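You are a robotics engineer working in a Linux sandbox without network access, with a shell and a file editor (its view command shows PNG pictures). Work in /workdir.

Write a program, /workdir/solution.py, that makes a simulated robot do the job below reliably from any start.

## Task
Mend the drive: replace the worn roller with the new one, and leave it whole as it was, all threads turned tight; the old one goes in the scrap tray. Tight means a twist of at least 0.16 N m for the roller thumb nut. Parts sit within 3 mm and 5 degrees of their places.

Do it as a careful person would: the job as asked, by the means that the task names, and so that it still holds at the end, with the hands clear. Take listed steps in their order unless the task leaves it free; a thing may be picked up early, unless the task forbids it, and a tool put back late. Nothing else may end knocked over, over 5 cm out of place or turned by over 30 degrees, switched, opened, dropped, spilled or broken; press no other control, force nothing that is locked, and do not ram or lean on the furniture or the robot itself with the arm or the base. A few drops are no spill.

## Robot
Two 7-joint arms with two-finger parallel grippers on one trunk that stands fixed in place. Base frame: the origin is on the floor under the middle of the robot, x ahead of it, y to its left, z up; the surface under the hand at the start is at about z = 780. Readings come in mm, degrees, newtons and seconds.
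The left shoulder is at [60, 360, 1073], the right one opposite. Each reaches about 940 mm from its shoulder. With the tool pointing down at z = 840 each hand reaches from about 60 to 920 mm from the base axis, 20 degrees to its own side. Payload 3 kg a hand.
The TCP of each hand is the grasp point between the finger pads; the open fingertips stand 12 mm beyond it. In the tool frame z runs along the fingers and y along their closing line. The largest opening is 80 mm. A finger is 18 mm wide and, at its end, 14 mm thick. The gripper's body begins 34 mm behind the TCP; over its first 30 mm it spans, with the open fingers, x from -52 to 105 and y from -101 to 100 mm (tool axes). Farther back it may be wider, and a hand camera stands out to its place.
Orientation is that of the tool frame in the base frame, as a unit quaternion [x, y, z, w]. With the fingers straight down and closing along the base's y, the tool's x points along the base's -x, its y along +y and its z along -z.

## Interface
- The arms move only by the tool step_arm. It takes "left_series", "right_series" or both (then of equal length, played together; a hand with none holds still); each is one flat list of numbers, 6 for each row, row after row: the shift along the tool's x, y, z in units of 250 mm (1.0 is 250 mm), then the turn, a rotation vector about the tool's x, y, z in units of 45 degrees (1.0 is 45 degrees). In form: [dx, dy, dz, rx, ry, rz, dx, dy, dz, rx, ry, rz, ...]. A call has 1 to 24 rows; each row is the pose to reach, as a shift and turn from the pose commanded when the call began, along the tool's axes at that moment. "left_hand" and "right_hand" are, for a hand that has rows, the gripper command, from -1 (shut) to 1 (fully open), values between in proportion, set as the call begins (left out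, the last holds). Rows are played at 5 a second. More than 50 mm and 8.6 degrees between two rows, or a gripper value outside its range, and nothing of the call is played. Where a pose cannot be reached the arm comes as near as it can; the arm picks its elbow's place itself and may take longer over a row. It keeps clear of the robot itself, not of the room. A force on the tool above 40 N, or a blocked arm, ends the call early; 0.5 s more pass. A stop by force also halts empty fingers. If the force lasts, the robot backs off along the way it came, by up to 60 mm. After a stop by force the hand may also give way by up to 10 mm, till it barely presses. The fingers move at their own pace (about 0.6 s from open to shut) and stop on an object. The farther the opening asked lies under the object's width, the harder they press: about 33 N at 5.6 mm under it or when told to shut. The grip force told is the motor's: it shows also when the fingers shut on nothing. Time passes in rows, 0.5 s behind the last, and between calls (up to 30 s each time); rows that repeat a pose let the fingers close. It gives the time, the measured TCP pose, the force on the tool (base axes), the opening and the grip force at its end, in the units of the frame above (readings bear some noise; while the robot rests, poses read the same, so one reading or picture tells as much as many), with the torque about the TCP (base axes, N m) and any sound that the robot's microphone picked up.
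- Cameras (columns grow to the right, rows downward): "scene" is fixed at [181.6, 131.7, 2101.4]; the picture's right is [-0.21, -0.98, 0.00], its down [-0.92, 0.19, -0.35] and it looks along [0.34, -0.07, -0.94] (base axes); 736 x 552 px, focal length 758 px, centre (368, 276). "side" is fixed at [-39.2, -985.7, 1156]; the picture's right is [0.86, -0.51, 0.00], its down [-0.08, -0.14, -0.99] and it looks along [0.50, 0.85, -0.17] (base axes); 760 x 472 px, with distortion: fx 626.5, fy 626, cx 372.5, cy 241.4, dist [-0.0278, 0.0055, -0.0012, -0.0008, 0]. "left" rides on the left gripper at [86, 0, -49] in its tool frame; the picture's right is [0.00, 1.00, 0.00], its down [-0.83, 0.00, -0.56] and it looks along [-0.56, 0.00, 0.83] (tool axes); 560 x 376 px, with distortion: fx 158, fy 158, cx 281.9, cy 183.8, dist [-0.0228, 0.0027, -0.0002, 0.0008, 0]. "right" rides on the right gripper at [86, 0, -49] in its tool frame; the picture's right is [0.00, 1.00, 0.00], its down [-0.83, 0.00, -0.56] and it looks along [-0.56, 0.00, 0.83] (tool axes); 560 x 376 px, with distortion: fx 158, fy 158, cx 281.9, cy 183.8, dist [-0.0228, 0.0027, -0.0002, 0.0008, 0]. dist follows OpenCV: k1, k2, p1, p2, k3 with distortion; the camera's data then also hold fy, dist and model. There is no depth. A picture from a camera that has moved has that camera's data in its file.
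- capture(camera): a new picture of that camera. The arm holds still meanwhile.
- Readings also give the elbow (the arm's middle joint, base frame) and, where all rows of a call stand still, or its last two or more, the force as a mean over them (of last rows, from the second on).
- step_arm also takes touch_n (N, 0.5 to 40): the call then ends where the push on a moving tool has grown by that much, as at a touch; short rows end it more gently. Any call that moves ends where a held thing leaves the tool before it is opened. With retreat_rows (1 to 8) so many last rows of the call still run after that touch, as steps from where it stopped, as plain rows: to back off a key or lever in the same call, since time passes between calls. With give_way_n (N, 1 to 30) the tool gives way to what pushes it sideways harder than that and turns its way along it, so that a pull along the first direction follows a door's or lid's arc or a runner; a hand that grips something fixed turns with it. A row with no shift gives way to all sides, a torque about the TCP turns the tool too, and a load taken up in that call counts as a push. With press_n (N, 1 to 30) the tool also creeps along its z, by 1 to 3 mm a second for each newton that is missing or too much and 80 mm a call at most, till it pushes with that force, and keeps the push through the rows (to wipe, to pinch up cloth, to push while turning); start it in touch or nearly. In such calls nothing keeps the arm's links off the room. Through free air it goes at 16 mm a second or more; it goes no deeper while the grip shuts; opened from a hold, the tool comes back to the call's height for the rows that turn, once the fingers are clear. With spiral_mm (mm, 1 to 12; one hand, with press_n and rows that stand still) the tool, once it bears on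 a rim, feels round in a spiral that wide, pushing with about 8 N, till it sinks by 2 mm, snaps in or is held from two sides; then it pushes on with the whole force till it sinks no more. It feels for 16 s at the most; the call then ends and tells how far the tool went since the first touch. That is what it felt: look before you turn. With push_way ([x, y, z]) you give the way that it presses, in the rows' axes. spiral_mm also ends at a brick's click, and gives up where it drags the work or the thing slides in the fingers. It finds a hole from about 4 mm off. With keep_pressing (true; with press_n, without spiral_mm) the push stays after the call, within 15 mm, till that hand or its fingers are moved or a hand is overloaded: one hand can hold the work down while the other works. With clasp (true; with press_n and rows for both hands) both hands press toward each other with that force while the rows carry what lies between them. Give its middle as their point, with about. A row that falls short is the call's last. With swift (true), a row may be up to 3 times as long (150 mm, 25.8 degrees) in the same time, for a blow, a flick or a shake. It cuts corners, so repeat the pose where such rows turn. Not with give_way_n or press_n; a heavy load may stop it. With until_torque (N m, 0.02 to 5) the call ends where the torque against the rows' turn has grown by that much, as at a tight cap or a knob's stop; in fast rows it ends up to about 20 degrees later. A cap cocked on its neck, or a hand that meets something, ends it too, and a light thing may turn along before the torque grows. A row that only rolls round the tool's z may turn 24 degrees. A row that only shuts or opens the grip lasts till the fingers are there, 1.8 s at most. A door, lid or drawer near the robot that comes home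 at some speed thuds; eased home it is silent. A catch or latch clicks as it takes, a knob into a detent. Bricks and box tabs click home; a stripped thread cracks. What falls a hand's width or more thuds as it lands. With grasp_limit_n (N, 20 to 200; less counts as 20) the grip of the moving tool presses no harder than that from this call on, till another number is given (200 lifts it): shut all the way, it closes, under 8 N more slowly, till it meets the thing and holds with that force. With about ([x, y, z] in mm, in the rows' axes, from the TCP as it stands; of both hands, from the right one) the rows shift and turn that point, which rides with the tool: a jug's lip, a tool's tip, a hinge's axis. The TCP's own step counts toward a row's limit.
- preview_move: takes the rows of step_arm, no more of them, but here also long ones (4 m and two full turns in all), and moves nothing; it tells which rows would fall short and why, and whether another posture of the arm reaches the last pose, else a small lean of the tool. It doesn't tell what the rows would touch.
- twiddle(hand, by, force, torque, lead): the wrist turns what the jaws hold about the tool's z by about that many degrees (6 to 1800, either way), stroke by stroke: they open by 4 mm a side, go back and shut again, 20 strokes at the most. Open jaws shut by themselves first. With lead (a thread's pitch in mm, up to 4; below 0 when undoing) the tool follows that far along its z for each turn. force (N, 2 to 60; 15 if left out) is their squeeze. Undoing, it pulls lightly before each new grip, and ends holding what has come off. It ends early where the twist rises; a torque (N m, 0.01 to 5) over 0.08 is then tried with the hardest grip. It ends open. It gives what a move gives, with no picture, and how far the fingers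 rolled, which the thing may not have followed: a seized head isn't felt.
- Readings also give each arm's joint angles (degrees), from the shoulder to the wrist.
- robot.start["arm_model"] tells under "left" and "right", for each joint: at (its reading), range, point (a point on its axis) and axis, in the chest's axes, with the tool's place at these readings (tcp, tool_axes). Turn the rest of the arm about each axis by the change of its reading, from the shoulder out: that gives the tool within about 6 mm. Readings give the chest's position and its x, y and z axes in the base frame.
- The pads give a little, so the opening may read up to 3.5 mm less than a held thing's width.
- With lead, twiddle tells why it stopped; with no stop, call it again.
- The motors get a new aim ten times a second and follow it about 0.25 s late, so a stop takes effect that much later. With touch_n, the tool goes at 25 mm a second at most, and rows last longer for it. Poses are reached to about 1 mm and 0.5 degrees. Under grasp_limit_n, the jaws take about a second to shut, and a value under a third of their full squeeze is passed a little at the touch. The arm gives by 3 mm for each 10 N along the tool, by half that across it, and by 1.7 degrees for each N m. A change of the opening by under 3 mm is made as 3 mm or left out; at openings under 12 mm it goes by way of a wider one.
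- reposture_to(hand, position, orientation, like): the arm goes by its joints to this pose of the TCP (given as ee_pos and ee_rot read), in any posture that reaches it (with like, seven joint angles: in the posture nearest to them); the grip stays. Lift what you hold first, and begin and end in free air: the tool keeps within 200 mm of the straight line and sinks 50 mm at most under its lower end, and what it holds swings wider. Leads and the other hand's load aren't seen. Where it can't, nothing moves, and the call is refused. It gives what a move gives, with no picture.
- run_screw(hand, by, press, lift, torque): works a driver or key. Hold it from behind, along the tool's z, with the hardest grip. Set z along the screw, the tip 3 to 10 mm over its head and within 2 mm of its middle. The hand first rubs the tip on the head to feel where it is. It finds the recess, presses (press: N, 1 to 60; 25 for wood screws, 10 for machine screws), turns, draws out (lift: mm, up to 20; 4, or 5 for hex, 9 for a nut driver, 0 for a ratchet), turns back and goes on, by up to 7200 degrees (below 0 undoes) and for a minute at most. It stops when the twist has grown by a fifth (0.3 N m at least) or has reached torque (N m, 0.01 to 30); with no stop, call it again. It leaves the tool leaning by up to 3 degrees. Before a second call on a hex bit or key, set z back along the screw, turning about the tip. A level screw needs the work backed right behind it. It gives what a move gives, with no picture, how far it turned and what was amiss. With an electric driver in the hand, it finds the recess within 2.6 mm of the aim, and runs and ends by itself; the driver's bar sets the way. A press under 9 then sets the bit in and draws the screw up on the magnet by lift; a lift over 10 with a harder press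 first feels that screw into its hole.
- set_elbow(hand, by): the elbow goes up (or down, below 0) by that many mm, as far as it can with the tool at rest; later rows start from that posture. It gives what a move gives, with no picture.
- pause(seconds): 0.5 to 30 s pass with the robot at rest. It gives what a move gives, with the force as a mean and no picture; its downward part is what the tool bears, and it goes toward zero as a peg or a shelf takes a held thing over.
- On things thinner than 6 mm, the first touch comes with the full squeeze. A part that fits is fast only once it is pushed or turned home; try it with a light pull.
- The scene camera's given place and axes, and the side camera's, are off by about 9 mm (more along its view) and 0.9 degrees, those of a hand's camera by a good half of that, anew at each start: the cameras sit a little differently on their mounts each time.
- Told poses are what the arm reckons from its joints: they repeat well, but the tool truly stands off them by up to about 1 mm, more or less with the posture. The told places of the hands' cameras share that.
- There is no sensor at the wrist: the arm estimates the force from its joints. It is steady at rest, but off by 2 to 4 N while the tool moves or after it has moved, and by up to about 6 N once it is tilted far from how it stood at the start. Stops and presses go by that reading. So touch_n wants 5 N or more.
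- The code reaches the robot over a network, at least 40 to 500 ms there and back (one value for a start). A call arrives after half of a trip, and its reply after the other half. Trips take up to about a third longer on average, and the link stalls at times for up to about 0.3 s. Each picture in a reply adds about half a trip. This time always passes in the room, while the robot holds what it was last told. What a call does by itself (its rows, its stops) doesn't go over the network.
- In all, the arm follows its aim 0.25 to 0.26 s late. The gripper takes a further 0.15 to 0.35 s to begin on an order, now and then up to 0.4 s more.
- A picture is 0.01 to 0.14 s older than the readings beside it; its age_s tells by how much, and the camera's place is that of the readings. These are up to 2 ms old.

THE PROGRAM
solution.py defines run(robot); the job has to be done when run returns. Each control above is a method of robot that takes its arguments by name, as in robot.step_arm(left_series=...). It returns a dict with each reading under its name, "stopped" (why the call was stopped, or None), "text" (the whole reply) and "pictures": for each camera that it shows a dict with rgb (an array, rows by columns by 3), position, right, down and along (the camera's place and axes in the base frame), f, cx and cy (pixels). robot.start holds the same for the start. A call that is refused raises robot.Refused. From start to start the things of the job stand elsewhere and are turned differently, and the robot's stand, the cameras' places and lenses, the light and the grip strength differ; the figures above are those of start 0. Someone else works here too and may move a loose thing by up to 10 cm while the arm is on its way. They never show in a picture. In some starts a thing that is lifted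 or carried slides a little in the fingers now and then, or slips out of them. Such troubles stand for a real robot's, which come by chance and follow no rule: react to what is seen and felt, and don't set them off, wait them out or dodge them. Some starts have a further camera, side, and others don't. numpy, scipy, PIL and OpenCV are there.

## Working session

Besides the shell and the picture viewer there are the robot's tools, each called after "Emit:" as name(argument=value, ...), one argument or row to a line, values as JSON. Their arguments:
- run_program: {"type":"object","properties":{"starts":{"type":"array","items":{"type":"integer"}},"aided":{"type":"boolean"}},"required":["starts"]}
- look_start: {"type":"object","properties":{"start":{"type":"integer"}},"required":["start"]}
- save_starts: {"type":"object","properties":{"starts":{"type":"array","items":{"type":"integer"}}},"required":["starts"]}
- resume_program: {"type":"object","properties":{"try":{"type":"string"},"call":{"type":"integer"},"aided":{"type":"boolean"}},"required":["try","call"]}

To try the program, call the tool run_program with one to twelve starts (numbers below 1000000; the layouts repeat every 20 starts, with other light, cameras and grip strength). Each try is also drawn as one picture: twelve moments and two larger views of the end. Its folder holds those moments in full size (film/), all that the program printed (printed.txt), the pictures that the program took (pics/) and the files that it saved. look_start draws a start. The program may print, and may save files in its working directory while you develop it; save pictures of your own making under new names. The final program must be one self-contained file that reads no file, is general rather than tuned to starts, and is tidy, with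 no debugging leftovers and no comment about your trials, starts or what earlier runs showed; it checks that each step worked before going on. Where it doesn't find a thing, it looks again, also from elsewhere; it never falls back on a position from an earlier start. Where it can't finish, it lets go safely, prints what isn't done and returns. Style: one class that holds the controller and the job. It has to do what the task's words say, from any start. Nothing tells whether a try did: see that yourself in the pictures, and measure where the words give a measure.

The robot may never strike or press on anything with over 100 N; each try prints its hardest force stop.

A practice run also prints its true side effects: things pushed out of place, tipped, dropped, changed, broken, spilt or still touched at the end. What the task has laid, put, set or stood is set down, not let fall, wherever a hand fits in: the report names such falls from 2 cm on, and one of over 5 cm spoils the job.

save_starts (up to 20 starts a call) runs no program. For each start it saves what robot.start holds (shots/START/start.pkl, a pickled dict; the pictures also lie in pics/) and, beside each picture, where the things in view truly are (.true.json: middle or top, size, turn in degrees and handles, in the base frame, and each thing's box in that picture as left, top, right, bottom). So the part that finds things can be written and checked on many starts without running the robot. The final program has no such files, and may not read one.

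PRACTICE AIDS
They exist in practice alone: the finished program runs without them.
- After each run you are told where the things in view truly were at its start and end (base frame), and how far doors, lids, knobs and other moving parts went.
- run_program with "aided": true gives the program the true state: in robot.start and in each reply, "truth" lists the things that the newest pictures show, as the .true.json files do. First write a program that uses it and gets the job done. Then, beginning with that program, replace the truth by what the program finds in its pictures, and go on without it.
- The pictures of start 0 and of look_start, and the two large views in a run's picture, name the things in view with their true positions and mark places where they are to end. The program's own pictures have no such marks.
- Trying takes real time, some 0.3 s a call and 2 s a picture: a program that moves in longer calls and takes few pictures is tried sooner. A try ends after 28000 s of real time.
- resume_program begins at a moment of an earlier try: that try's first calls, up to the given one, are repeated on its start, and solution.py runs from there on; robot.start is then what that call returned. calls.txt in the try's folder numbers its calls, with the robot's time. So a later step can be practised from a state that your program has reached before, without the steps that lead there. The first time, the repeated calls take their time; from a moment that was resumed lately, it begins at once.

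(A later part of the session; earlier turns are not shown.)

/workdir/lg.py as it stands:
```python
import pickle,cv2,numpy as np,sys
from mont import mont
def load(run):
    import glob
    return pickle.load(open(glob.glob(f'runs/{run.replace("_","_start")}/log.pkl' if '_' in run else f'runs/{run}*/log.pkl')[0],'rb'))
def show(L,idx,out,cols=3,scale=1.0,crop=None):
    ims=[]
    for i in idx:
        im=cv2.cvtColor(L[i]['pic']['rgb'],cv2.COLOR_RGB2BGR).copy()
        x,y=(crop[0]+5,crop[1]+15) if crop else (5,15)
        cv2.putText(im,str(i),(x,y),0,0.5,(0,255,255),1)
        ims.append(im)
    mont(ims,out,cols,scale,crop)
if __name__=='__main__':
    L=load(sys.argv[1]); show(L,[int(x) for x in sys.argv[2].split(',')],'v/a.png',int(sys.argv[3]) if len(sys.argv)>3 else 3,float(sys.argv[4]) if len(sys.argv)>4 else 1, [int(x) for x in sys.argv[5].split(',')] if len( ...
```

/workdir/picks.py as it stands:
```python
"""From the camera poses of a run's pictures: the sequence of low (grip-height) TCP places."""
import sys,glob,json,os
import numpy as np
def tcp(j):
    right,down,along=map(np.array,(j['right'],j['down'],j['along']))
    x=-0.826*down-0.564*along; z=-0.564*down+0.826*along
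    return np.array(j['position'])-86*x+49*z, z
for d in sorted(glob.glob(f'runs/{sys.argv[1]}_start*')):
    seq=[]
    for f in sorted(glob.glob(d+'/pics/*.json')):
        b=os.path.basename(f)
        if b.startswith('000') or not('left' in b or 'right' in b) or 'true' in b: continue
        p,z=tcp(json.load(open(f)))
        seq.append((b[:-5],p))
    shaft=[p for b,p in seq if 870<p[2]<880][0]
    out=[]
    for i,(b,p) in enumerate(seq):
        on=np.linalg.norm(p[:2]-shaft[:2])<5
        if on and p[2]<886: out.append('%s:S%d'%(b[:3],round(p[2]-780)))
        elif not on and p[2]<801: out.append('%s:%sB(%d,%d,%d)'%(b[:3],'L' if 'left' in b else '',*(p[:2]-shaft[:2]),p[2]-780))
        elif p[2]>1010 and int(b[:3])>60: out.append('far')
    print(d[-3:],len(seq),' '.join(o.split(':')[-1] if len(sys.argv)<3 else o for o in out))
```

```bash
cd /workdir && cut -c1-150 runs/026_start118/printed.txt | head -70
```

```text
[800.0, 145.7, 1051.6] [16.2, 71.9, -1.2, 5.3, 1.1, 102.7, 16.2]
reposture [ 771.  154. 1052.] [771.1, 153.9, 1051.7] [43.1, 45.7, -44.7, 64.9, 30.6, 80.3, 2.8] 426.9
11 [ 430.  450. 1070.] -> [429.4, 448.7, 1069.5] [40.8, -45.3, -47.9, 146.3, -33.7, 71.2, 15.1] None ['time_s: 429.7']
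out
12 [828. 170. 902.] -> [827.1, 170.2, 900.8] [31.7, 65.8, -39.0, 48.7, 36.6, 75.2, 2.5] None ['time_s: 432.9']
1 [828. 170. 902.] -> [827.5, 170.5, 901.2] [31.8, 65.5, -39.1, 49.1, 36.6, 74.9, 2.4] None ['time_s: 433.7']
5 [873. 170. 902.] -> [843.1, 171.5, 901.5] [19.7, 74.2, -23.8, 25.9, 23.2, 82.2, 9.6] out of reach ['time_s: 435.3']
1 [843. 172. 902.] -> [843.1, 171.2, 901.6] [19.7, 74.1, -23.8, 25.9, 23.2, 82.2, 9.5] None ['time_s: 436.3']
reposture [799. 182. 902.] [799.6, 181.3, 902.5] [33.1, 54.6, -31.5, 66.4, 27.8, 66.4, 1.7] 438.2
3 [700. 135. 902.] -> [699.4, 136.1, 901.1] [48.9, 38.9, -34.9, 96.1, 26.5, 53.3, 4.1] None ['time_s: 439.5']
1 [700. 135. 902.] -> [699.7, 135.8, 901.0] [48.7, 39.1, -34.9, 95.7, 26.4, 53.6, 4.0] None ['time_s: 440.3']
3 [828. 170. 902.] -> [827.7, 169.4, 902.1] [28.0, 63.1, -29.4, 49.3, 27.1, 72.9, 5.1] None ['time_s: 441.7']
1 [828. 170. 902.] -> [828.0, 169.9, 901.8] [28.0, 62.9, -29.4, 49.8, 27.2, 72.6, 5.1] None ['time_s: 442.5']
4 [ 808.  175. 1050.] -> [808.7, 175.1, 1049.5] [28.1, 51.7, -30.2, 47.5, 23.2, 85.1, 6.4] None ['time_s: 444.1']
11 [ 430.  450. 1070.] -> [431.2, 451.4, 1069.3] [32.2, -39.6, -41.7, 146.8, -27.0, 67.1, 8.8] None ['time_s: 447.0']
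out
12 [828. 170. 902.] -> [826.3, 169.4, 900.6] [28.6, 63.0, -30.3, 50.1, 28.0, 72.8, 4.3] None ['time_s: 450.0']
1 [827. 170. 901.] -> [827.2, 170.2, 900.4] [28.4, 63.0, -30.2, 50.0, 28.1, 72.7, 4.2] None ['time_s: 450.8']
5 [872. 170. 901.] -> [843.3, 169.7, 900.7] [20.8, 74.5, -27.5, 26.1, 26.7, 82.2, 8.7] out of reach ['time_s: 452.4']
1 [843. 170. 902.] -> [843.3, 170.0, 901.5] [20.8, 74.4, -27.4, 26.2, 26.6, 82.3, 8.7] None ['time_s: 453.2']
reposture [799. 181. 902.] [799.4, 180.7, 902.2] [43.1, 62.4, -51.4, 65.1, 46.8, 72.4, -5.4] 455.1
3 [700. 135. 902.] -> [699.8, 135.8, 901.3] [63.8, 50.4, -56.2, 94.0, 46.4, 61.6, -6.3] None ['time_s: 456.3']
1 [700. 135. 902.] -> [699.7, 135.0, 900.6] [63.7, 50.5, -56.1, 93.7, 46.3, 61.9, -6.3] None ['time_s: 457.1']
3 [828. 170. 902.] -> [828.3, 170.3, 902.1] [34.8, 68.5, -47.7, 48.1, 44.6, 77.2, 0.6] None ['time_s: 458.7']
1 [828. 170. 902.] -> [828.3, 170.3, 902.0] [34.9, 68.4, -47.7, 48.3, 44.7, 77.0, 0.5] None ['time_s: 459.5']
4 [ 808.  175. 1050.] -> [808.5, 175.1, 1049.3] [36.0, 58.0, -52.5, 46.3, 42.4, 89.6, 1.2] None ['time_s: 461.1']
11 [ 430.  450. 1070.] -> [429.9, 450.1, 1069.1] [116.5, 41.9, -135.6, 146.7, 30.4, 69.0, -39.2] None ['time_s: 464.0']
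out
12 [828. 170. 902.] -> [827.2, 170.4, 900.9] [33.7, 66.9, -43.6, 49.2, 40.9, 75.8, 1.2] None ['time_s: 467.2']
1 [828. 170. 902.] -> [827.2, 170.4, 901.0] [33.7, 66.8, -43.6, 49.3, 41.0, 75.6, 1.1] None ['time_s: 468.0']
5 [873. 170. 902.] -> [843.0, 170.0, 900.8] [20.6, 72.9, -24.4, 28.5, 23.3, 81.0, 9.2] out of reach ['time_s: 470.1']
1 [843. 170. 902.] -> [843.0, 169.9, 901.6] [20.6, 72.5, -23.8, 29.1, 22.7, 80.8, 9.2] None ['time_s: 471.1']
reposture [799. 181. 902.] [798.6, 179.8, 901.3] [33.8, 54.5, -32.0, 67.0, 27.9, 65.9, 1.7] 473.0
3 [700. 135. 902.] -> [700.4, 135.3, 902.0] [48.8, 39.1, -35.0, 95.6, 26.6, 53.6, 4.0] None ['time_s: 474.2']
1 [700. 135. 902.] -> [700.7, 135.1, 902.9] [48.7, 39.1, -34.9, 95.3, 26.5, 54.0, 4.0] None ['time_s: 475.8']
3 [828. 170. 902.] -> [828.1, 169.2, 902.4] [27.9, 63.1, -29.4, 49.3, 27.2, 72.9, 5.1] None ['time_s: 478.0']
1 [828. 170. 902.] -> [828.6, 170.8, 902.1] [27.9, 63.1, -29.4, 49.4, 27.2, 72.8, 5.0] None ['time_s: 479.6']
4 [ 808.  175. 1050.] -> [808.6, 175.2, 1049.6] [28.0, 51.8, -30.2, 47.4, 23.3, 85.2, 6.3] None ['time_s: 481.1']
11 [ 430.  450. 1070.] -> [431.5, 450.5, 1070.3] [31.9, -38.9, -41.1, 146.4, -26.6, 67.5, 8.6] None ['time_s: 484.9']
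out
11 [ 817.  173. 1020.] -> [816.9, 173.8, 1021.7] [28.3, 56.0, -33.1, 44.9, 27.0, 84.7, 5.4] None ['time_s: 488.6']
1 [ 817.  173. 1021.] -> [816.8, 173.8, 1021.8] [28.3, 56.0, -33.1, 44.9, 27.0, 84.7, 5.4] None ['time_s: 489.5']
5 [ 862.  173. 1021.] -> [828.5, 174.5, 1021.4] [21.1, 65.6, -30.1, 24.9, 27.2, 92.3, 8.8] out of reach ['time_s: 490.6']
reposture [ 786.  185. 1021.] [786.1, 184.8, 1020.8] [35.1, 45.1, -34.6, 65.8, 24.4, 75.9, 2.8] 493.3
3 [ 700.  135. 1020.] -> [699.7, 134.3, 1020.6] [48.9, 29.9, -36.4, 90.5, 19.1, 65.8, 8.3] None ['time_s: 494.6']
1 [ 700.  135. 1020.] -> [700.2, 134.7, 1020.4] [48.8, 30.0, -36.3, 90.4, 19.2, 65.9, 8.2] None ['time_s: 495.4']
3 [ 817.  173. 1020.] -> [816.8, 172.5, 1020.8] [27.8, 55.9, -31.6, 44.9, 26.0, 84.4, 5.8] None ['time_s: 496.9']
1 [ 817.  173. 1020.] -> [817.1, 172.9, 1020.7] [27.9, 55.7, -31.7, 45.3, 26.0, 84.2, 5.8] None ['time_s: 497.7']
1 [ 808.  175. 1050.] -> [807.9, 175.3, 1049.5] [28.8, 52.1, -32.1, 47.5, 25.0, 85.6, 5.6] None ['time_s: 498.6']
11 [ 430.  450. 1070.] -> [431.2, 450.6, 1070.9] [32.7, -39.8, -41.7, 146.6, -27.5, 67.5, 9.4] None ['time_s: 502.3']
```

```bash
cd /workdir && cp clean.py solution.py && python -c "import solution" && awk 'length>120' solution.py; cat dev/flip.py
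```

```text
class Flip(Dbg):
    def flip(self, part):
        pose, views = self.locate(part)
        if self.pick(part, pose, views) and self.lift():
            self.turn_over()
            if self.holds():
                self.set_down(self.free_spot(part, views))
        self.let_go()
    def straighten(self):
        super().straighten(); self.note('STRAIGHT %s' % self.reading('joint angles'))
def run(robot):
    job = Flip(robot)
    try:
        job.survey()
        job.take_off(NUT)
        for k in range(3):
            job.flip(NUT)
        job.fit_on(NUT)
        job.withdraw()
    except GaveUp as e:
        print('gave up', e)
    finally:
        pickle.dump(job.log, open('log.pkl', 'wb'))
```

Emit:
run_program(
  starts=[138,124,125,126,127,128,129,130,131,132,133,134],
)

```text
start 138: the program ran to its end; ended at 760 s after 349 calls; force stops 0; side effects: none; picture: runs/027_start138/film.png
truly, at the start (base frame, mm): new roller middle [703.0, -197.0, 787.0], turned 83.0 degrees; roller keeper middle [751.0, -50.0, 856.0], turned -90.0 degrees; roller thumb nut middle [751.0, -50.0, 869.0], turned -90.0 degrees; worn roller middle [751.0, -50.0, 837.0], turned -90.0 degrees; scrap tray top [740.0, 135.0, 784.0], turned -90.0 degrees; scrap tray middle [740.0, 135.0, 793.0], turned -90.0 degrees; cross screwdriver middle [730.0, 335.0, 795.0], turned -77.0 degrees
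truly, at the end (base frame, mm): new roller middle [751.0, -50.0, 837.0], turned 43.0 degrees; roller keeper middle [751.0, -50.0, 856.0], turned -90.0 degrees; roller thumb nut middle [751.0, -50.0, 869.0], turned -91.0 degrees; worn roller middle [740.0, 134.0, 791.0], turned -90.0 degrees; scrap tray top [741.0, 135.0, 784.0], turned -90.0 degrees; cross screwdriver middle [730.0, 335.0, 795.0], turned -77.0 degrees
truly, parts that move: circuit breaker lever turns from 0 (shut) to 50 (open) degrees: -0 at the start, -0 to -0 on the way, -0 at the end
The new roller is fitted, the thumb nut is tight and the worn roller lies in the scrap tray.

start 124: the program ran to its end; ended at 779 s after 356 calls; force stops 0; side effects: none; picture: runs/027_start124/film.png
truly, at the start (base frame, mm): new roller middle [674.0, -209.0, 787.0], turned 169.0 degrees; roller keeper middle [701.0, 0.0, 856.0], turned -90.0 degrees; roller thumb nut middle [701.0, 0.0, 869.0], turned -90.0 degrees; worn roller middle [701.0, 0.0, 837.0], turned -90.0 degrees; scrap tray top [690.0, 185.0, 784.0], turned -90.0 degrees; cross screwdriver middle [680.0, 385.0, 795.0], turned -77.0 degrees; scrap tray middle [690.0, 185.0, 793.0], turned -90.0 degrees; insulating tape middle [873.0, 233.0, 789.0], turned -111.0 degrees; hook-up wire middle [928.0, -213.0, 781.0]; pliers middle [909.0, 421.0, 788.0], turned -108.0 degrees
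truly, at the end (base frame, mm): new roller middle [701.0, 0.0, 837.0], turned 169.0 degrees; roller keeper middle [702.0, 0.0, 856.0], turned -90.0 degrees; roller thumb nut middle [701.0, 0.0, 869.0], turned -91.0 degrees; worn roller middle [690.0, 185.0, 791.0], turned -90.0 degrees; scrap tray top [691.0, 185.0, 784.0], turned -90.0 degrees; cross screwdriver middle [680.0, 385.0, 795.0], turned -77.0 degrees
truly, parts that move: circuit breaker lever turns from 0 (shut) to 50 (open) degrees: -0 at the start, -0 to -0 on the way, -0 at the end
The new roller is fitted, the thumb nut is tight and the worn roller lies in the scrap tray.

start 125: the program ran to its end; ended at 873 s after 411 calls; force stops 0; side effects: none; picture: runs/027_start125/film.png
truly, at the start (base frame, mm): new roller middle [743.0, -226.0, 787.0], turned 114.0 degrees; roller spacer middle [701.0, -50.0, 848.0], turned -90.0 degrees; roller keeper middle [701.0, -50.0, 856.0], turned -90.0 degrees; roller thumb nut middle [701.0, -50.0, 869.0], turned -90.0 degrees; worn roller middle [701.0, -50.0, 837.0], turned -90.0 degrees; scrap tray top [690.0, 135.0, 784.0], turned -90.0 degrees; scrap tray middle [690.0, 135.0, 793.0], turned -90.0 degrees; cross screwdriver middle [680.0, 335.0, 795.0], turned -77.0 degrees
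truly, at the end (base frame, mm): new roller middle [701.0, -50.0, 837.0], turned 65.0 degrees; roller spacer middle [701.0, -50.0, 848.0], turned -81.0 degrees; roller keeper middle [702.0, -50.0, 856.0], turned -90.0 degrees; roller thumb nut middle [701.0, -50.0, 869.0], turned -94.0 degrees; worn roller middle [690.0, 135.0, 791.0], turned -90.0 degrees; scrap tray top [690.0, 135.0, 784.0], turned -90.0 degrees; cross screwdriver middle [680.0, 335.0, 795.0], turned -77.0 degrees
truly, parts that move: circuit breaker lever turns from 0 (shut) to 50 (open) degrees: -0 at the start, -0 to -0 on the way, -0 at the end
The new roller is fitted, the thumb nut is tight and the worn roller lies in the scrap tray.

start 126: the program ran to its end; ended at 840 s after 349 calls; force stops 0; side effects: none; picture: runs/027_start126/film.png
truly, at the start (base frame, mm): new roller middle [632.0, -283.0, 787.0], turned 70.0 degrees; roller keeper middle [601.0, -100.0, 856.0], turned -90.0 degrees; roller thumb nut middle [601.0, -100.0, 869.0], turned -90.0 degrees; worn roller middle [601.0, -100.0, 837.0], turned -90.0 degrees; scrap tray top [590.0, 85.0, 784.0], turned -90.0 degrees; scrap tray middle [590.0, 85.0, 793.0], turned -90.0 degrees; insulating tape middle [774.0, 133.0, 789.0], turned -111.0 degrees; cross screwdriver middle [580.0, 285.0, 795.0], turned -77.0 degrees; pliers middle [809.0, 321.0, 788.0], turned -108.0 degrees; drive leaflet middle [992.0, -9.0, 913.0], turned -80.0 degrees
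truly, at the end (base frame, mm): new roller middle [601.0, -101.0, 837.0], turned 57.0 degrees; roller spacer middle [601.0, -100.0, 848.0], turned -90.0 degrees; roller keeper middle [601.0, -100.0, 856.0], turned -90.0 degrees; roller thumb nut middle [601.0, -100.0, 869.0], turned -74.0 degrees; worn roller middle [590.0, 85.0, 791.0], turned -90.0 degrees; scrap tray top [590.0, 85.0, 784.0], turned -90.0 degrees; cross screwdriver middle [580.0, 285.0, 795.0], turned -77.0 degrees
truly, parts that move: circuit breaker lever turns from 0 (shut) to 50 (open) degrees: -0 at the start, -0 to -0 on the way, -0 at the end
The new roller is fitted, the thumb nut is tight and the worn roller lies in the scrap tray.

start 127: the program ran to its end; ended at 94 s after 69 calls; force stops 0; side effects: none; picture: runs/027_start127/film.png
truly, at the start (base frame, mm): new roller middle [649.0, -177.0, 787.0], turned -122.0 degrees; roller spacer middle [701.0, 50.0, 848.0], turned -90.0 degrees; roller keeper middle [701.0, 50.0, 856.0], turned -90.0 degrees; roller thumb nut middle [701.0, 50.0, 869.0], turned -90.0 degrees; worn roller middle [701.0, 50.0, 837.0], turned -90.0 degrees; scrap tray top [690.0, 235.0, 784.0], turned -90.0 degrees; scrap tray middle [690.0, 235.0, 793.0], turned -90.0 degrees; cross screwdriver middle [680.0, 435.0, 795.0], turned -77.0 degrees
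truly, at the end (base frame, mm): new roller middle [649.0, -177.0, 787.0], turned -122.0 degrees; roller spacer middle [701.0, 50.0, 848.0], turned -90.0 degrees; roller keeper middle [701.0, 50.0, 856.0], turned -90.0 degrees; roller thumb nut middle [701.0, 50.0, 869.0], turned -90.0 degrees; worn roller middle [701.0, 50.0, 837.0], turned -90.0 degrees; scrap tray top [690.0, 235.0, 784.0], turned -90.0 degrees; cross screwdriver middle [680.0, 435.0, 795.0], turned -77.0 degrees; scrap tray middle [690.0, 235.0, 793.0], turned -90.0 degrees
truly, parts that move: circuit breaker lever turns from 0 (shut) to 50 (open) degrees: -0 at the start, -0 to -0 on the way, -0 at the end
Stopped: the drive could not be measured. Not done: find the drive; take off the thumb nut; take off the keeper; take off the spacer; lay the worn roller in the scrap tray; fit the new roller; fit the spacer; fit the keeper; fit the thumb nut.

start 128: the program ran to its end; ended at 823 s after 396 calls; force stops 0; side effects: none; picture: runs/027_start128/film.png
truly, at the start (base frame, mm): new roller middle [645.0, -218.0, 787.0], turned 15.0 degrees; roller keeper middle [601.0, 50.0, 856.0], turned -90.0 degrees; roller thumb nut middle [601.0, 50.0, 869.0], turned -90.0 degrees; worn roller middle [601.0, 50.0, 837.0], turned -90.0 degrees; scrap tray top [590.0, 235.0, 784.0], turned -90.0 degrees; scrap tray middle [590.0, 235.0, 793.0], turned -90.0 degrees; cross screwdriver middle [580.0, 435.0, 795.0], turned -77.0 degrees; insulating tape middle [774.0, 283.0, 789.0], turned -111.0 degrees; hook-up wire middle [828.0, -163.0, 781.0]
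truly, at the end (base frame, mm): new roller middle [601.0, 50.0, 837.0], turned 15.0 degrees; roller keeper middle [601.0, 49.0, 856.0], turned -90.0 degrees; roller thumb nut middle [601.0, 50.0, 869.0], turned -103.0 degrees; worn roller middle [590.0, 235.0, 791.0], turned -86.0 degrees; scrap tray top [590.0, 235.0, 784.0], turned -90.0 degrees; cross screwdriver middle [580.0, 435.0, 795.0], turned -77.0 degrees; scrap tray middle [590.0, 235.0, 793.0], turned -90.0 degrees
truly, parts that move: circuit breaker lever turns from 0 (shut) to 50 (open) degrees: -0 at the start, -0 to -0 on the way, -0 at the end
The new roller is fitted, the thumb nut is tight and the worn roller lies in the scrap tray.

start 129: the program ran to its end; ended at 846 s after 375 calls; force stops 0; side effects: none; picture: runs/027_start129/film.png
truly, at the start (base frame, mm): new roller middle [769.0, -193.0, 787.0], turned -35.0 degrees; roller keeper middle [751.0, 0.0, 856.0], turned -90.0 degrees; roller thumb nut middle [751.0, 0.0, 869.0], turned -90.0 degrees; worn roller middle [751.0, 0.0, 837.0], turned -90.0 degrees; scrap tray top [740.0, 185.0, 784.0], turned -90.0 degrees; cross screwdriver middle [730.0, 385.0, 795.0], turned -77.0 degrees; scrap tray middle [740.0, 185.0, 793.0], turned -90.0 degrees
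truly, at the end (base frame, mm): new roller middle [751.0, 0.0, 837.0], turned -55.0 degrees; roller keeper middle [751.0, 0.0, 856.0], turned -90.0 degrees; roller thumb nut middle [751.0, 0.0, 869.0], turned -90.0 degrees; worn roller middle [739.0, 186.0, 791.0], turned -90.0 degrees; scrap tray top [740.0, 184.0, 784.0], turned -90.0 degrees; cross screwdriver middle [730.0, 385.0, 795.0], turned -77.0 degrees
truly, parts that move: circuit breaker lever turns from 0 (shut) to 50 (open) degrees: -0 at the start, -0 to -0 on the way, -0 at the end
The new roller is fitted, the thumb nut is tight and the worn roller lies in the scrap tray.

start 130: the program ran to its end; ended at 895 s after 363 calls; force stops 0; side effects: none; picture: runs/027_start130/film.png
truly, at the start (base frame, mm): new roller middle [490.0, -44.0, 787.0], turned 36.0 degrees; roller spacer middle [551.0, 100.0, 848.0], turned -90.0 degrees; roller keeper middle [551.0, 100.0, 856.0], turned -90.0 degrees; roller thumb nut middle [551.0, 100.0, 869.0], turned -90.0 degrees; worn roller middle [551.0, 100.0, 837.0], turned -90.0 degrees; scrap tray top [540.0, 285.0, 784.0], turned -90.0 degrees; cross screwdriver middle [530.0, 485.0, 795.0], turned -77.0 degrees; scrap tray middle [540.0, 285.0, 793.0], turned -90.0 degrees; hook-up wire middle [778.0, -113.0, 781.0]; insulating tape middle [724.0, 333.0, 789.0], turned -111.0 degrees; bit case middle [830.0, -295.0, 794.0], turned -85.0 degrees; pliers middle [759.0, 521.0, 788.0], turned -108.0 degrees
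truly, at the end (base frame, mm): new roller middle [551.0, 100.0, 837.0], turned -23.0 degrees; roller spacer middle [551.0, 100.0, 848.0], turned -89.0 degrees; roller keeper middle [551.0, 99.0, 856.0], turned -90.0 degrees; roller thumb nut middle [551.0, 100.0, 869.0], turned -94.0 degrees; worn roller middle [541.0, 285.0, 791.0], turned -90.0 degrees; scrap tray top [541.0, 285.0, 784.0], turned -90.0 degrees; cross screwdriver middle [530.0, 485.0, 795.0], turned -77.0 degrees; scrap tray middle [541.0, 285.0, 793.0], turned -90.0 degrees; insulating tape middle [724.0, 333.0, 789.0], turned -111.0 degrees; pliers middle [759.0, 521.0, 788.0], turned -108.0 degrees
truly, parts that move: circuit breaker lever turns from 0 (shut) to 50 (open) degrees: -0 at the start, -0 to -0 on the way, -0 at the end
The new roller is fitted, the thumb nut is tight and the worn roller lies in the scrap tray.

start 131: the program ran to its end; ended at 738 s after 340 calls; force stops 0; side effects: none; picture: runs/027_start131/film.png
truly, at the start (base frame, mm): new roller middle [677.0, -278.0, 787.0], turned -114.0 degrees; roller keeper middle [601.0, -50.0, 856.0], turned -90.0 degrees; roller thumb nut middle [601.0, -50.0, 869.0], turned -90.0 degrees; worn roller middle [601.0, -50.0, 837.0], turned -90.0 degrees; scrap tray top [590.0, 135.0, 784.0], turned -90.0 degrees; cross screwdriver middle [580.0, 335.0, 795.0], turned -77.0 degrees; scrap tray middle [590.0, 135.0, 793.0], turned -90.0 degrees; insulating tape middle [774.0, 183.0, 789.0], turned -111.0 degrees; hook-up wire middle [828.0, -263.0, 781.0]
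truly, at the end (base frame, mm): new roller middle [601.0, -50.0, 837.0], turned -114.0 degrees; roller spacer middle [601.0, -50.0, 848.0], turned -90.0 degrees; roller keeper middle [601.0, -51.0, 856.0], turned -90.0 degrees; roller thumb nut middle [601.0, -50.0, 869.0], turned 91.0 degrees; worn roller middle [590.0, 136.0, 791.0], turned -90.0 degrees; scrap tray top [590.0, 135.0, 784.0], turned -90.0 degrees; cross screwdriver middle [580.0, 335.0, 795.0], turned -77.0 degrees
truly, parts that move: circuit breaker lever turns from 0 (shut) to 50 (open) degrees: -0 at the start, -0 to -0 on the way, -0 at the end
The new roller is fitted, the thumb nut is tight and the worn roller lies in the scrap tray.

start 132: the program ran to its end; ended at 789 s after 377 calls; force stops 0; side effects: none; picture: runs/027_start132/film.png
truly, at the start (base frame, mm): new roller middle [584.0, -25.0, 790.0], turned 90.0 degrees; roller spacer middle [651.0, -50.0, 848.0], turned -90.0 degrees; roller keeper middle [651.0, -50.0, 856.0], turned -90.0 degrees; roller thumb nut middle [651.0, -50.0, 869.0], turned -90.0 degrees; worn roller middle [651.0, -50.0, 837.0], turned -90.0 degrees; scrap tray top [640.0, 135.0, 784.0], turned -90.0 degrees; scrap tray middle [640.0, 135.0, 793.0], turned -90.0 degrees; cross screwdriver middle [630.0, 335.0, 795.0], turned -77.0 degrees; insulating tape middle [824.0, 183.0, 789.0], turned -111.0 degrees
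truly, at the end (base frame, mm): new roller middle [651.0, -50.0, 837.0], turned 79.0 degrees; roller spacer middle [651.0, -50.0, 848.0], turned -89.0 degrees; roller keeper middle [651.0, -50.0, 856.0], turned -90.0 degrees; roller thumb nut middle [651.0, -50.0, 869.0], turned -91.0 degrees; worn roller middle [639.0, 134.0, 791.0], turned -89.0 degrees; scrap tray top [640.0, 135.0, 784.0], turned -90.0 degrees; cross screwdriver middle [630.0, 335.0, 795.0], turned -77.0 degrees
truly, parts that move: circuit breaker lever turns from 0 (shut) to 50 (open) degrees: -0 at the start, -0 to -0 on the way, -0 at the end
The new roller is fitted, the thumb nut is tight and the worn roller lies in the scrap tray.

start 133: the program ran to its end; ended at 784 s after 335 calls; force stops 0; side effects: none; picture: runs/027_start133/film.png
truly, at the start (base frame, mm): new roller middle [644.0, -149.0, 787.0], turned -93.0 degrees; roller spacer middle [551.0, 0.0, 848.0], turned -90.0 degrees; roller keeper middle [551.0, 0.0, 856.0], turned -90.0 degrees; roller thumb nut middle [551.0, 0.0, 869.0], turned -90.0 degrees; worn roller middle [551.0, 0.0, 837.0], turned -90.0 degrees; scrap tray top [540.0, 185.0, 784.0], turned -90.0 degrees; cross screwdriver middle [530.0, 385.0, 795.0], turned -77.0 degrees; scrap tray middle [540.0, 185.0, 793.0], turned -90.0 degrees; insulating tape middle [724.0, 233.0, 789.0], turned -111.0 degrees; pliers middle [759.0, 421.0, 788.0], turned -108.0 degrees; hook-up wire middle [778.0, -213.0, 781.0]; bit case middle [830.0, -395.0, 794.0], turned -85.0 degrees
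truly, at the end (base frame, mm): new roller middle [551.0, 0.0, 837.0], turned -171.0 degrees; roller spacer middle [552.0, 0.0, 848.0], turned -89.0 degrees; roller keeper middle [551.0, 0.0, 856.0], turned -90.0 degrees; roller thumb nut middle [551.0, 0.0, 869.0], turned -92.0 degrees; worn roller middle [540.0, 184.0, 791.0], turned -90.0 degrees; scrap tray top [540.0, 185.0, 784.0], turned -90.0 degrees; cross screwdriver middle [530.0, 385.0, 795.0], turned -77.0 degrees; scrap tray middle [540.0, 185.0, 793.0], turned -90.0 degrees; pliers middle [759.0, 421.0, 788.0], turned -108.0 degrees
truly, parts that move: circuit breaker lever turns from 0 (shut) to 50 (open) degrees: -0 at the start, -0 to -0 on the way, -0 at the end
The new roller is fitted, the thumb nut is tight and the worn roller lies in the scrap tray.

start 134: the program ran to its end; ended at 819 s after 356 calls; force stops 0; side effects: none; picture: runs/027_start134/film.png
truly, at the start (base frame, mm): new roller middle [663.0, -218.0, 787.0], turned -40.0 degrees; roller spacer middle [601.0, -50.0, 848.0], turned -90.0 degrees; roller keeper middle [601.0, -50.0, 856.0], turned -90.0 degrees; roller thumb nut middle [601.0, -50.0, 869.0], turned -90.0 degrees; worn roller middle [601.0, -50.0, 837.0], turned -90.0 degrees; scrap tray top [590.0, 135.0, 784.0], turned -90.0 degrees; scrap tray middle [590.0, 135.0, 793.0], turned -90.0 degrees; cross screwdriver middle [580.0, 335.0, 795.0], turned -77.0 degrees; hook-up wire middle [828.0, -263.0, 781.0]
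truly, at the end (base frame, mm): new roller middle [601.0, -50.0, 837.0], turned -100.0 degrees; roller spacer middle [601.0, -50.0, 848.0], turned -90.0 degrees; roller keeper middle [601.0, -50.0, 856.0], turned -90.0 degrees; roller thumb nut middle [601.0, -50.0, 869.0], turned -91.0 degrees; worn roller middle [590.0, 136.0, 791.0], turned -90.0 degrees; scrap tray top [590.0, 135.0, 784.0], turned -90.0 degrees; cross screwdriver middle [580.0, 335.0, 795.0], turned -77.0 degrees
truly, parts that move: circuit breaker lever turns from 0 (shut) to 50 (open) degrees: -0 at the start, -0 to -0 on the way, -0 at the end
The new roller is fitted, the thumb nut is tight and the worn roller lies in the scrap tray.
```

```bash
cd /workdir && python - <<'E'
import glob,json,os,numpy as np,cv2
tiles=[]
for f in sorted(glob.glob('runs/027_start127/pics/*.json')):
    b=os.path.basename(f)
    if 'left' in b or 'right' in b:
        j=json.load(open(f))
        right,down,along=map(np.array,(j['right'],j['down'],j['along']))
        x=-0.826*down-0.564*along; z=-0.564*down+0.826*along
        p=np.array(j['position'])-86*x+49*z
        print(b,p.round(0),np.degrees(np.arctan2(-right[0],right[1])).round())
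        im=cv2.imread(f[:-5]+'.png'); cv2.putText(im,b[:-5],(5,20),0,0.7,(0,255,255),2); tiles.append(im)
tiles=tiles[:12]
cv2.imwrite('v/f127.png',np.vstack([np.hstack(tiles[i:i+3]) for i in range(0,12,3)]))
E
cat off.py; python picks.py 027 2>&1 | tail -15
```

```text
000_left.json [ 471.  215. 1108.] -0.0
000_right.json [ 487. -160. 1151.] -0.0
005_right.json [ 747. -436. 1091.] -0.0
008_right.json [ 788. -563. 1020.] -0.0
012_right.json [ 756. -532. 1000.] 90.0
015_right.json [ 785. -545.  940.] 40.0
019_right.json [ 749. -562.  905.] 90.0
023_right.json [ 820. -561.  905.] -0.0
026_right.json [ 749. -561.  905.] -70.0
030_right.json [ 749. -561.  906.] 0.0
033_right.json [ 787. -555. 1020.] 15.0
037_right.json [ 747. -535. 1000.] 105.0
040_right.json [ 776. -538.  940.] 55.0
044_right.json [ 748. -563.  905.] 105.0
048_right.json [ 814. -543.  905.] 15.0
051_right.json [ 750. -561.  906.] -55.0
055_right.json [ 751. -560.  905.] 15.0
058_right.json [ 783. -548. 1020.] 30.0
062_right.json [ 741. -540. 1000.] 120.0
065_right.json [ 765. -533.  940.] 70.0
069_right.json [ 750. -567.  905.] 120.0
073_right.json [ 811. -529.  905.] 30.0
076_right.json [ 750. -565.  906.] -40.0
080_right.json [ 752. -565.  905.] 30.0
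import pickle,numpy as np,cv2,time,sys
from jobmod import *
import lg
class R: pass
TN = {'thumb nut': 'roller thumb nut', 'keeper': 'roller keeper', 'spacer': 'roller spacer'}
BY={p.name:p for p in PARTS}
def job_for(e):
    r=R(); r.start=e['state']; j=RollerJob(r); j.mount=e['mount']; j.drive=e['drive']; j.hand=e['hand']; j.where=dict(e['where']); return j
def views_for(L,idx):
    vs=[]
    for i in idx:
        e=L[i]; j=job_for(e); vs.append(j.view_of(e['pic'],e['hand']))
    return j,vs
def true(e,part): return e['truth'].get(TN.get(part.name,part.name))
def draw(j,v,part,pose,im,col=(0,255,255),k=1):
    o=placed(part.outline,pose); sight=v.pose[:3,3]-o[:,0]
    f=np.einsum("nkj,nj->nk",o[:,2:],sight).max(1)>0
    for p in j.project(v,o[f,0]): cv2.circle(im,(int(round((p[0]+.5)*k-.5)),int(round((p[1]+.5)*k-.5))),1,col,-1)
def crop(j,v,part,pose,raw,half=40,k=5,extra=None):
    im=cv2.resize(cv2.cvtColor(raw,cv2.COLOR_RGB2BGR),None,fx=k,fy=k,interpolation=cv2.INTER_CUBIC)
    if pose is not None and part is not None: draw(j,v,part,pose,im,(0,255,255),k)
    if extra is not None: draw(j,v,part,extra,im,(0,0,255),k)
    c=(j.project(v,pose[None,:3,3])[0]*k).astype(int); im=np.pad(im,((half*k,)*2,(half*k,)*2,(0,0)))
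    c=np.clip(c,0,[im.shape[1]-2*half*k,im.shape[0]-2*half*k])
    return im[c[1]:c[1]+2*half*k,c[0]:c[0]+2*half*k]
124 83 S95 S97 S102 S104 S103 S85 S97 S78 S88 S64 B(-27,-209,15) S65 B(-20,-275,13) S78 B(41,-261,13) S85 B(23,-164,14) S103 S102 S98 S96 S96 S95
125 95 S96 S98 S100 S102 S103 S85 S96 S78 S88 S65 B(42,-175,15) S66 B(-13,-170,13) B(-13,-169,13) S78 B(13,-360,12) B(14,-360,13) S85 B(-4,-218,16) S104 S105 S102 S99 S96
126 83 S96 S98 S101 S104 S103 S85 S96 S79 S90 S66 B(30,-182,15) S69 B(-27,-211,13) S77 B(75,-274,13) S86 B(7,-242,15) S104 S101 S100 S98 S96
Traceback (most recent call last):
  File "/workdir/picks.py", line 15, in <module>
    shaft=[p for b,p in seq if 870<p[2]<880][0]
          ~~~~~~~~~~~~~~~~~~~~~~~~~~~~~~~~~~^^^
IndexError: list index out of range
```

View /workdir/v/f127.png

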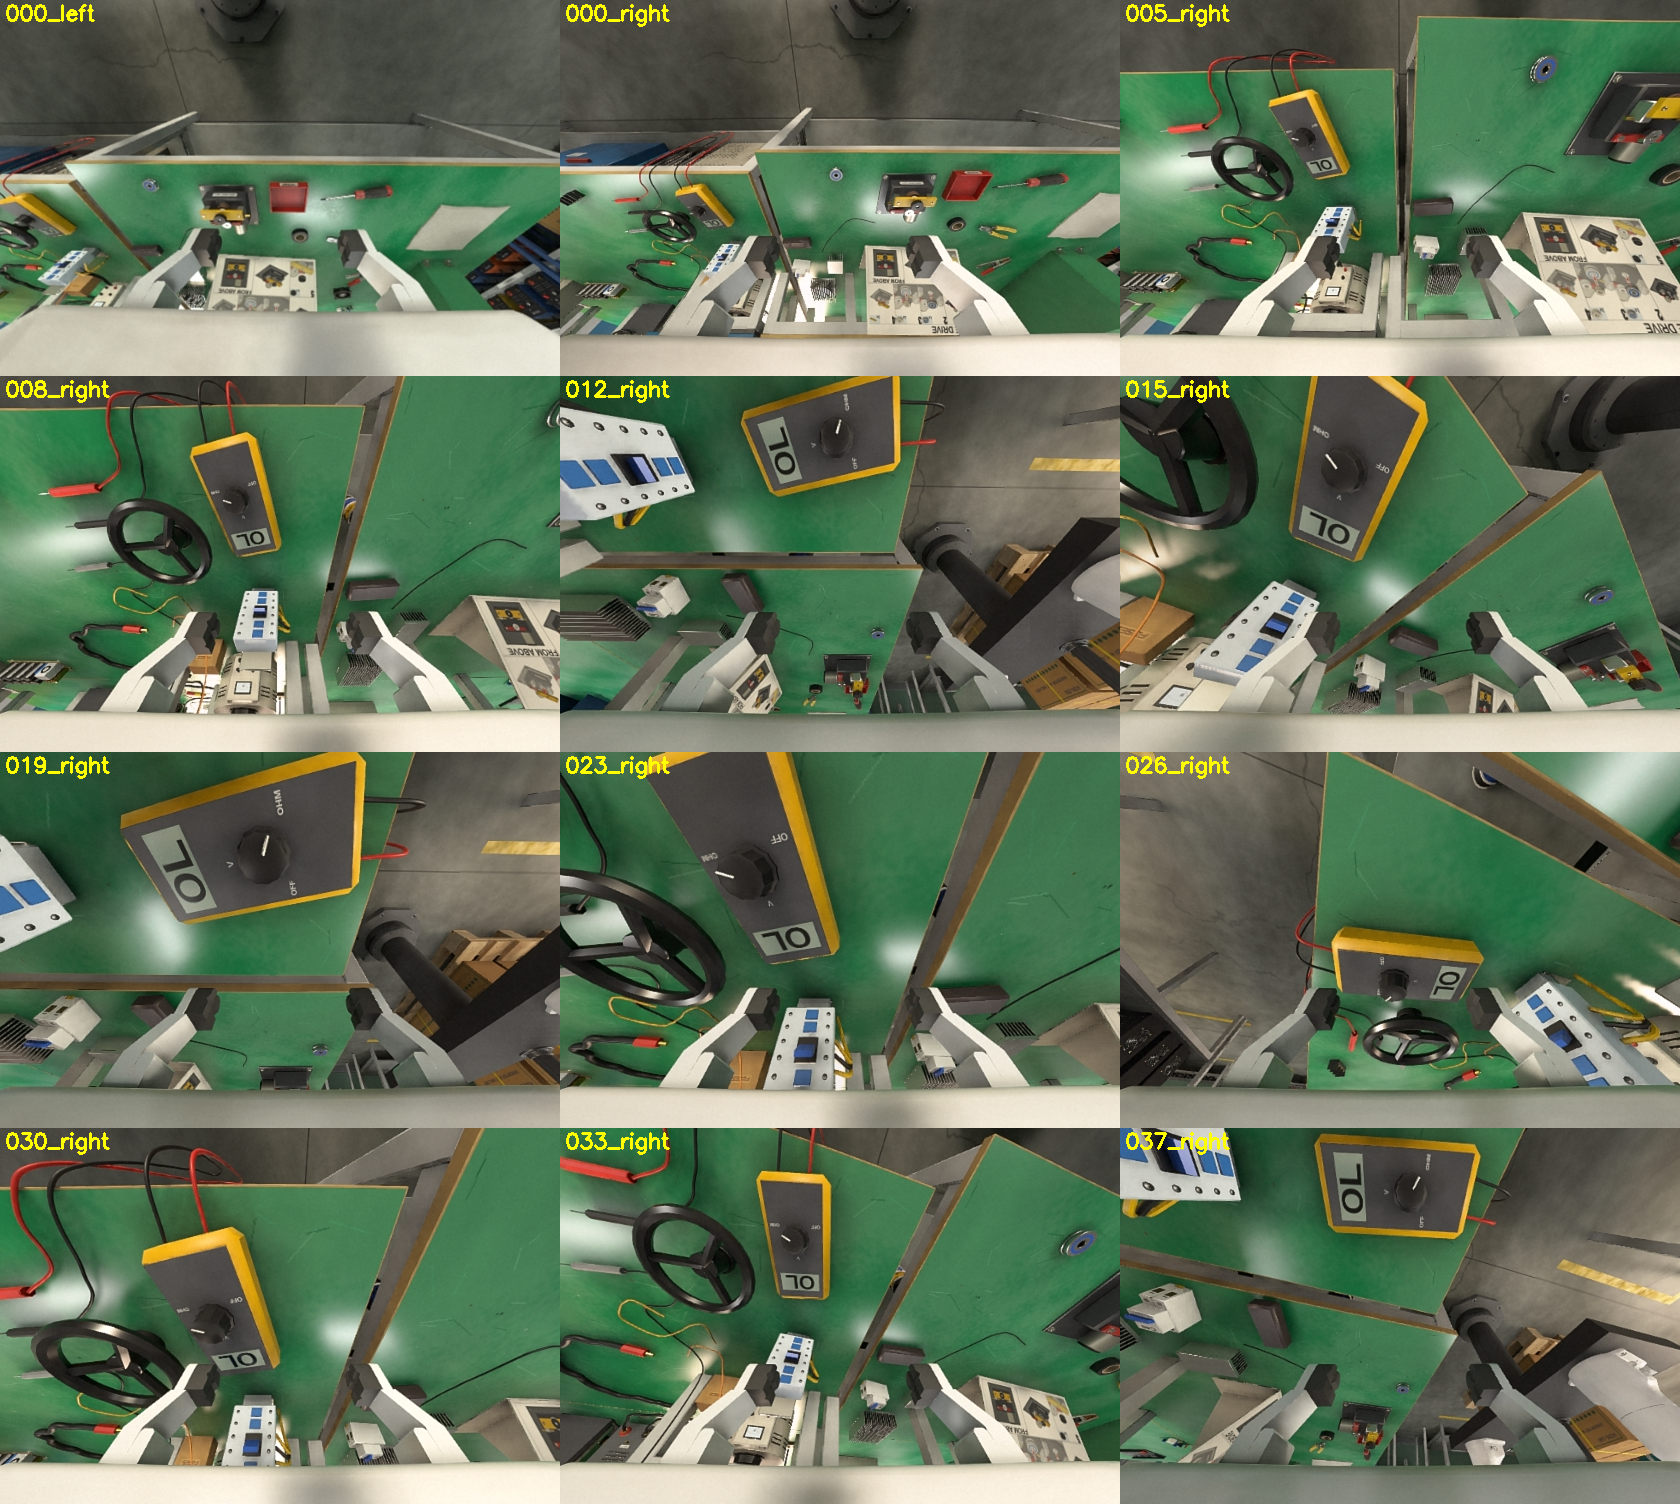

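Emit:
save_starts(
  starts=[127,1001,1002,1003,1004,1005,1006,1007,1008,1009,1010,1011,1012,1013,1014,1015,1016,1017,1018,1019],
)

```text
shots/127: start.pkl, pics/000_scene.true.json, pics/000_right.true.json, pics/000_left.true.json, pics/000_side.true.json
shots/1001: start.pkl, pics/000_scene.true.json, pics/000_right.true.json, pics/000_left.true.json, pics/000_side.true.json
shots/1002: start.pkl, pics/000_scene.true.json, pics/000_right.true.json, pics/000_left.true.json, pics/000_side.true.json
shots/1003: start.pkl, pics/000_scene.true.json, pics/000_right.true.json, pics/000_left.true.json, pics/000_side.true.json
shots/1004: start.pkl, pics/000_scene.true.json, pics/000_right.true.json, pics/000_left.true.json, pics/000_side.true.json
shots/1005: start.pkl, pics/000_scene.true.json, pics/000_right.true.json, pics/000_left.true.json, pics/000_side.true.json
shots/1006: start.pkl, pics/000_scene.true.json, pics/000_right.true.json, pics/000_left.true.json, pics/000_side.true.json
shots/1007: start.pkl, pics/000_scene.true.json, pics/000_right.true.json, pics/000_left.true.json, pics/000_side.true.json
shots/1008: start.pkl, pics/000_scene.true.json, pics/000_right.true.json, pics/000_left.true.json, pics/000_side.true.json
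shots/1009: start.pkl, pics/000_scene.true.json, pics/000_right.true.json, pics/000_left.true.json, pics/000_side.true.json
shots/1010: start.pkl, pics/000_scene.true.json, pics/000_right.true.json, pics/000_left.true.json, pics/000_side.true.json
shots/1011: start.pkl, pics/000_scene.true.json, pics/000_right.true.json, pics/000_left.true.json, pics/000_side.true.json
shots/1012: start.pkl, pics/000_scene.true.json, pics/000_right.true.json, pics/000_left.true.json, pics/000_side.true.json
shots/1013: start.pkl, pics/000_scene.true.json, pics/000_right.true.json, pics/000_left.true.json, pics/000_side.true.json
shots/1014: start.pkl, pics/000_scene.true.json, pics/000_right.true.json, pics/000_left.true.json, pics/000_side.true.json
shots/1015: start.pkl, pics/000_scene.true.json, pics/000_right.true.json, pics/000_left.true.json, pics/000_side.true.json
shots/1016: start.pkl, pics/000_scene.true.json, pics/000_right.true.json, pics/000_left.true.json, pics/000_side.true.json
shots/1017: start.pkl, pics/000_scene.true.json, pics/000_right.true.json, pics/000_left.true.json, pics/000_side.true.json
shots/1018: start.pkl, pics/000_scene.true.json, pics/000_right.true.json, pics/000_left.true.json, pics/000_side.true.json
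shots/1019: start.pkl, pics/000_scene.true.json, pics/000_right.true.json, pics/000_left.true.json, pics/000_side.true.json
```

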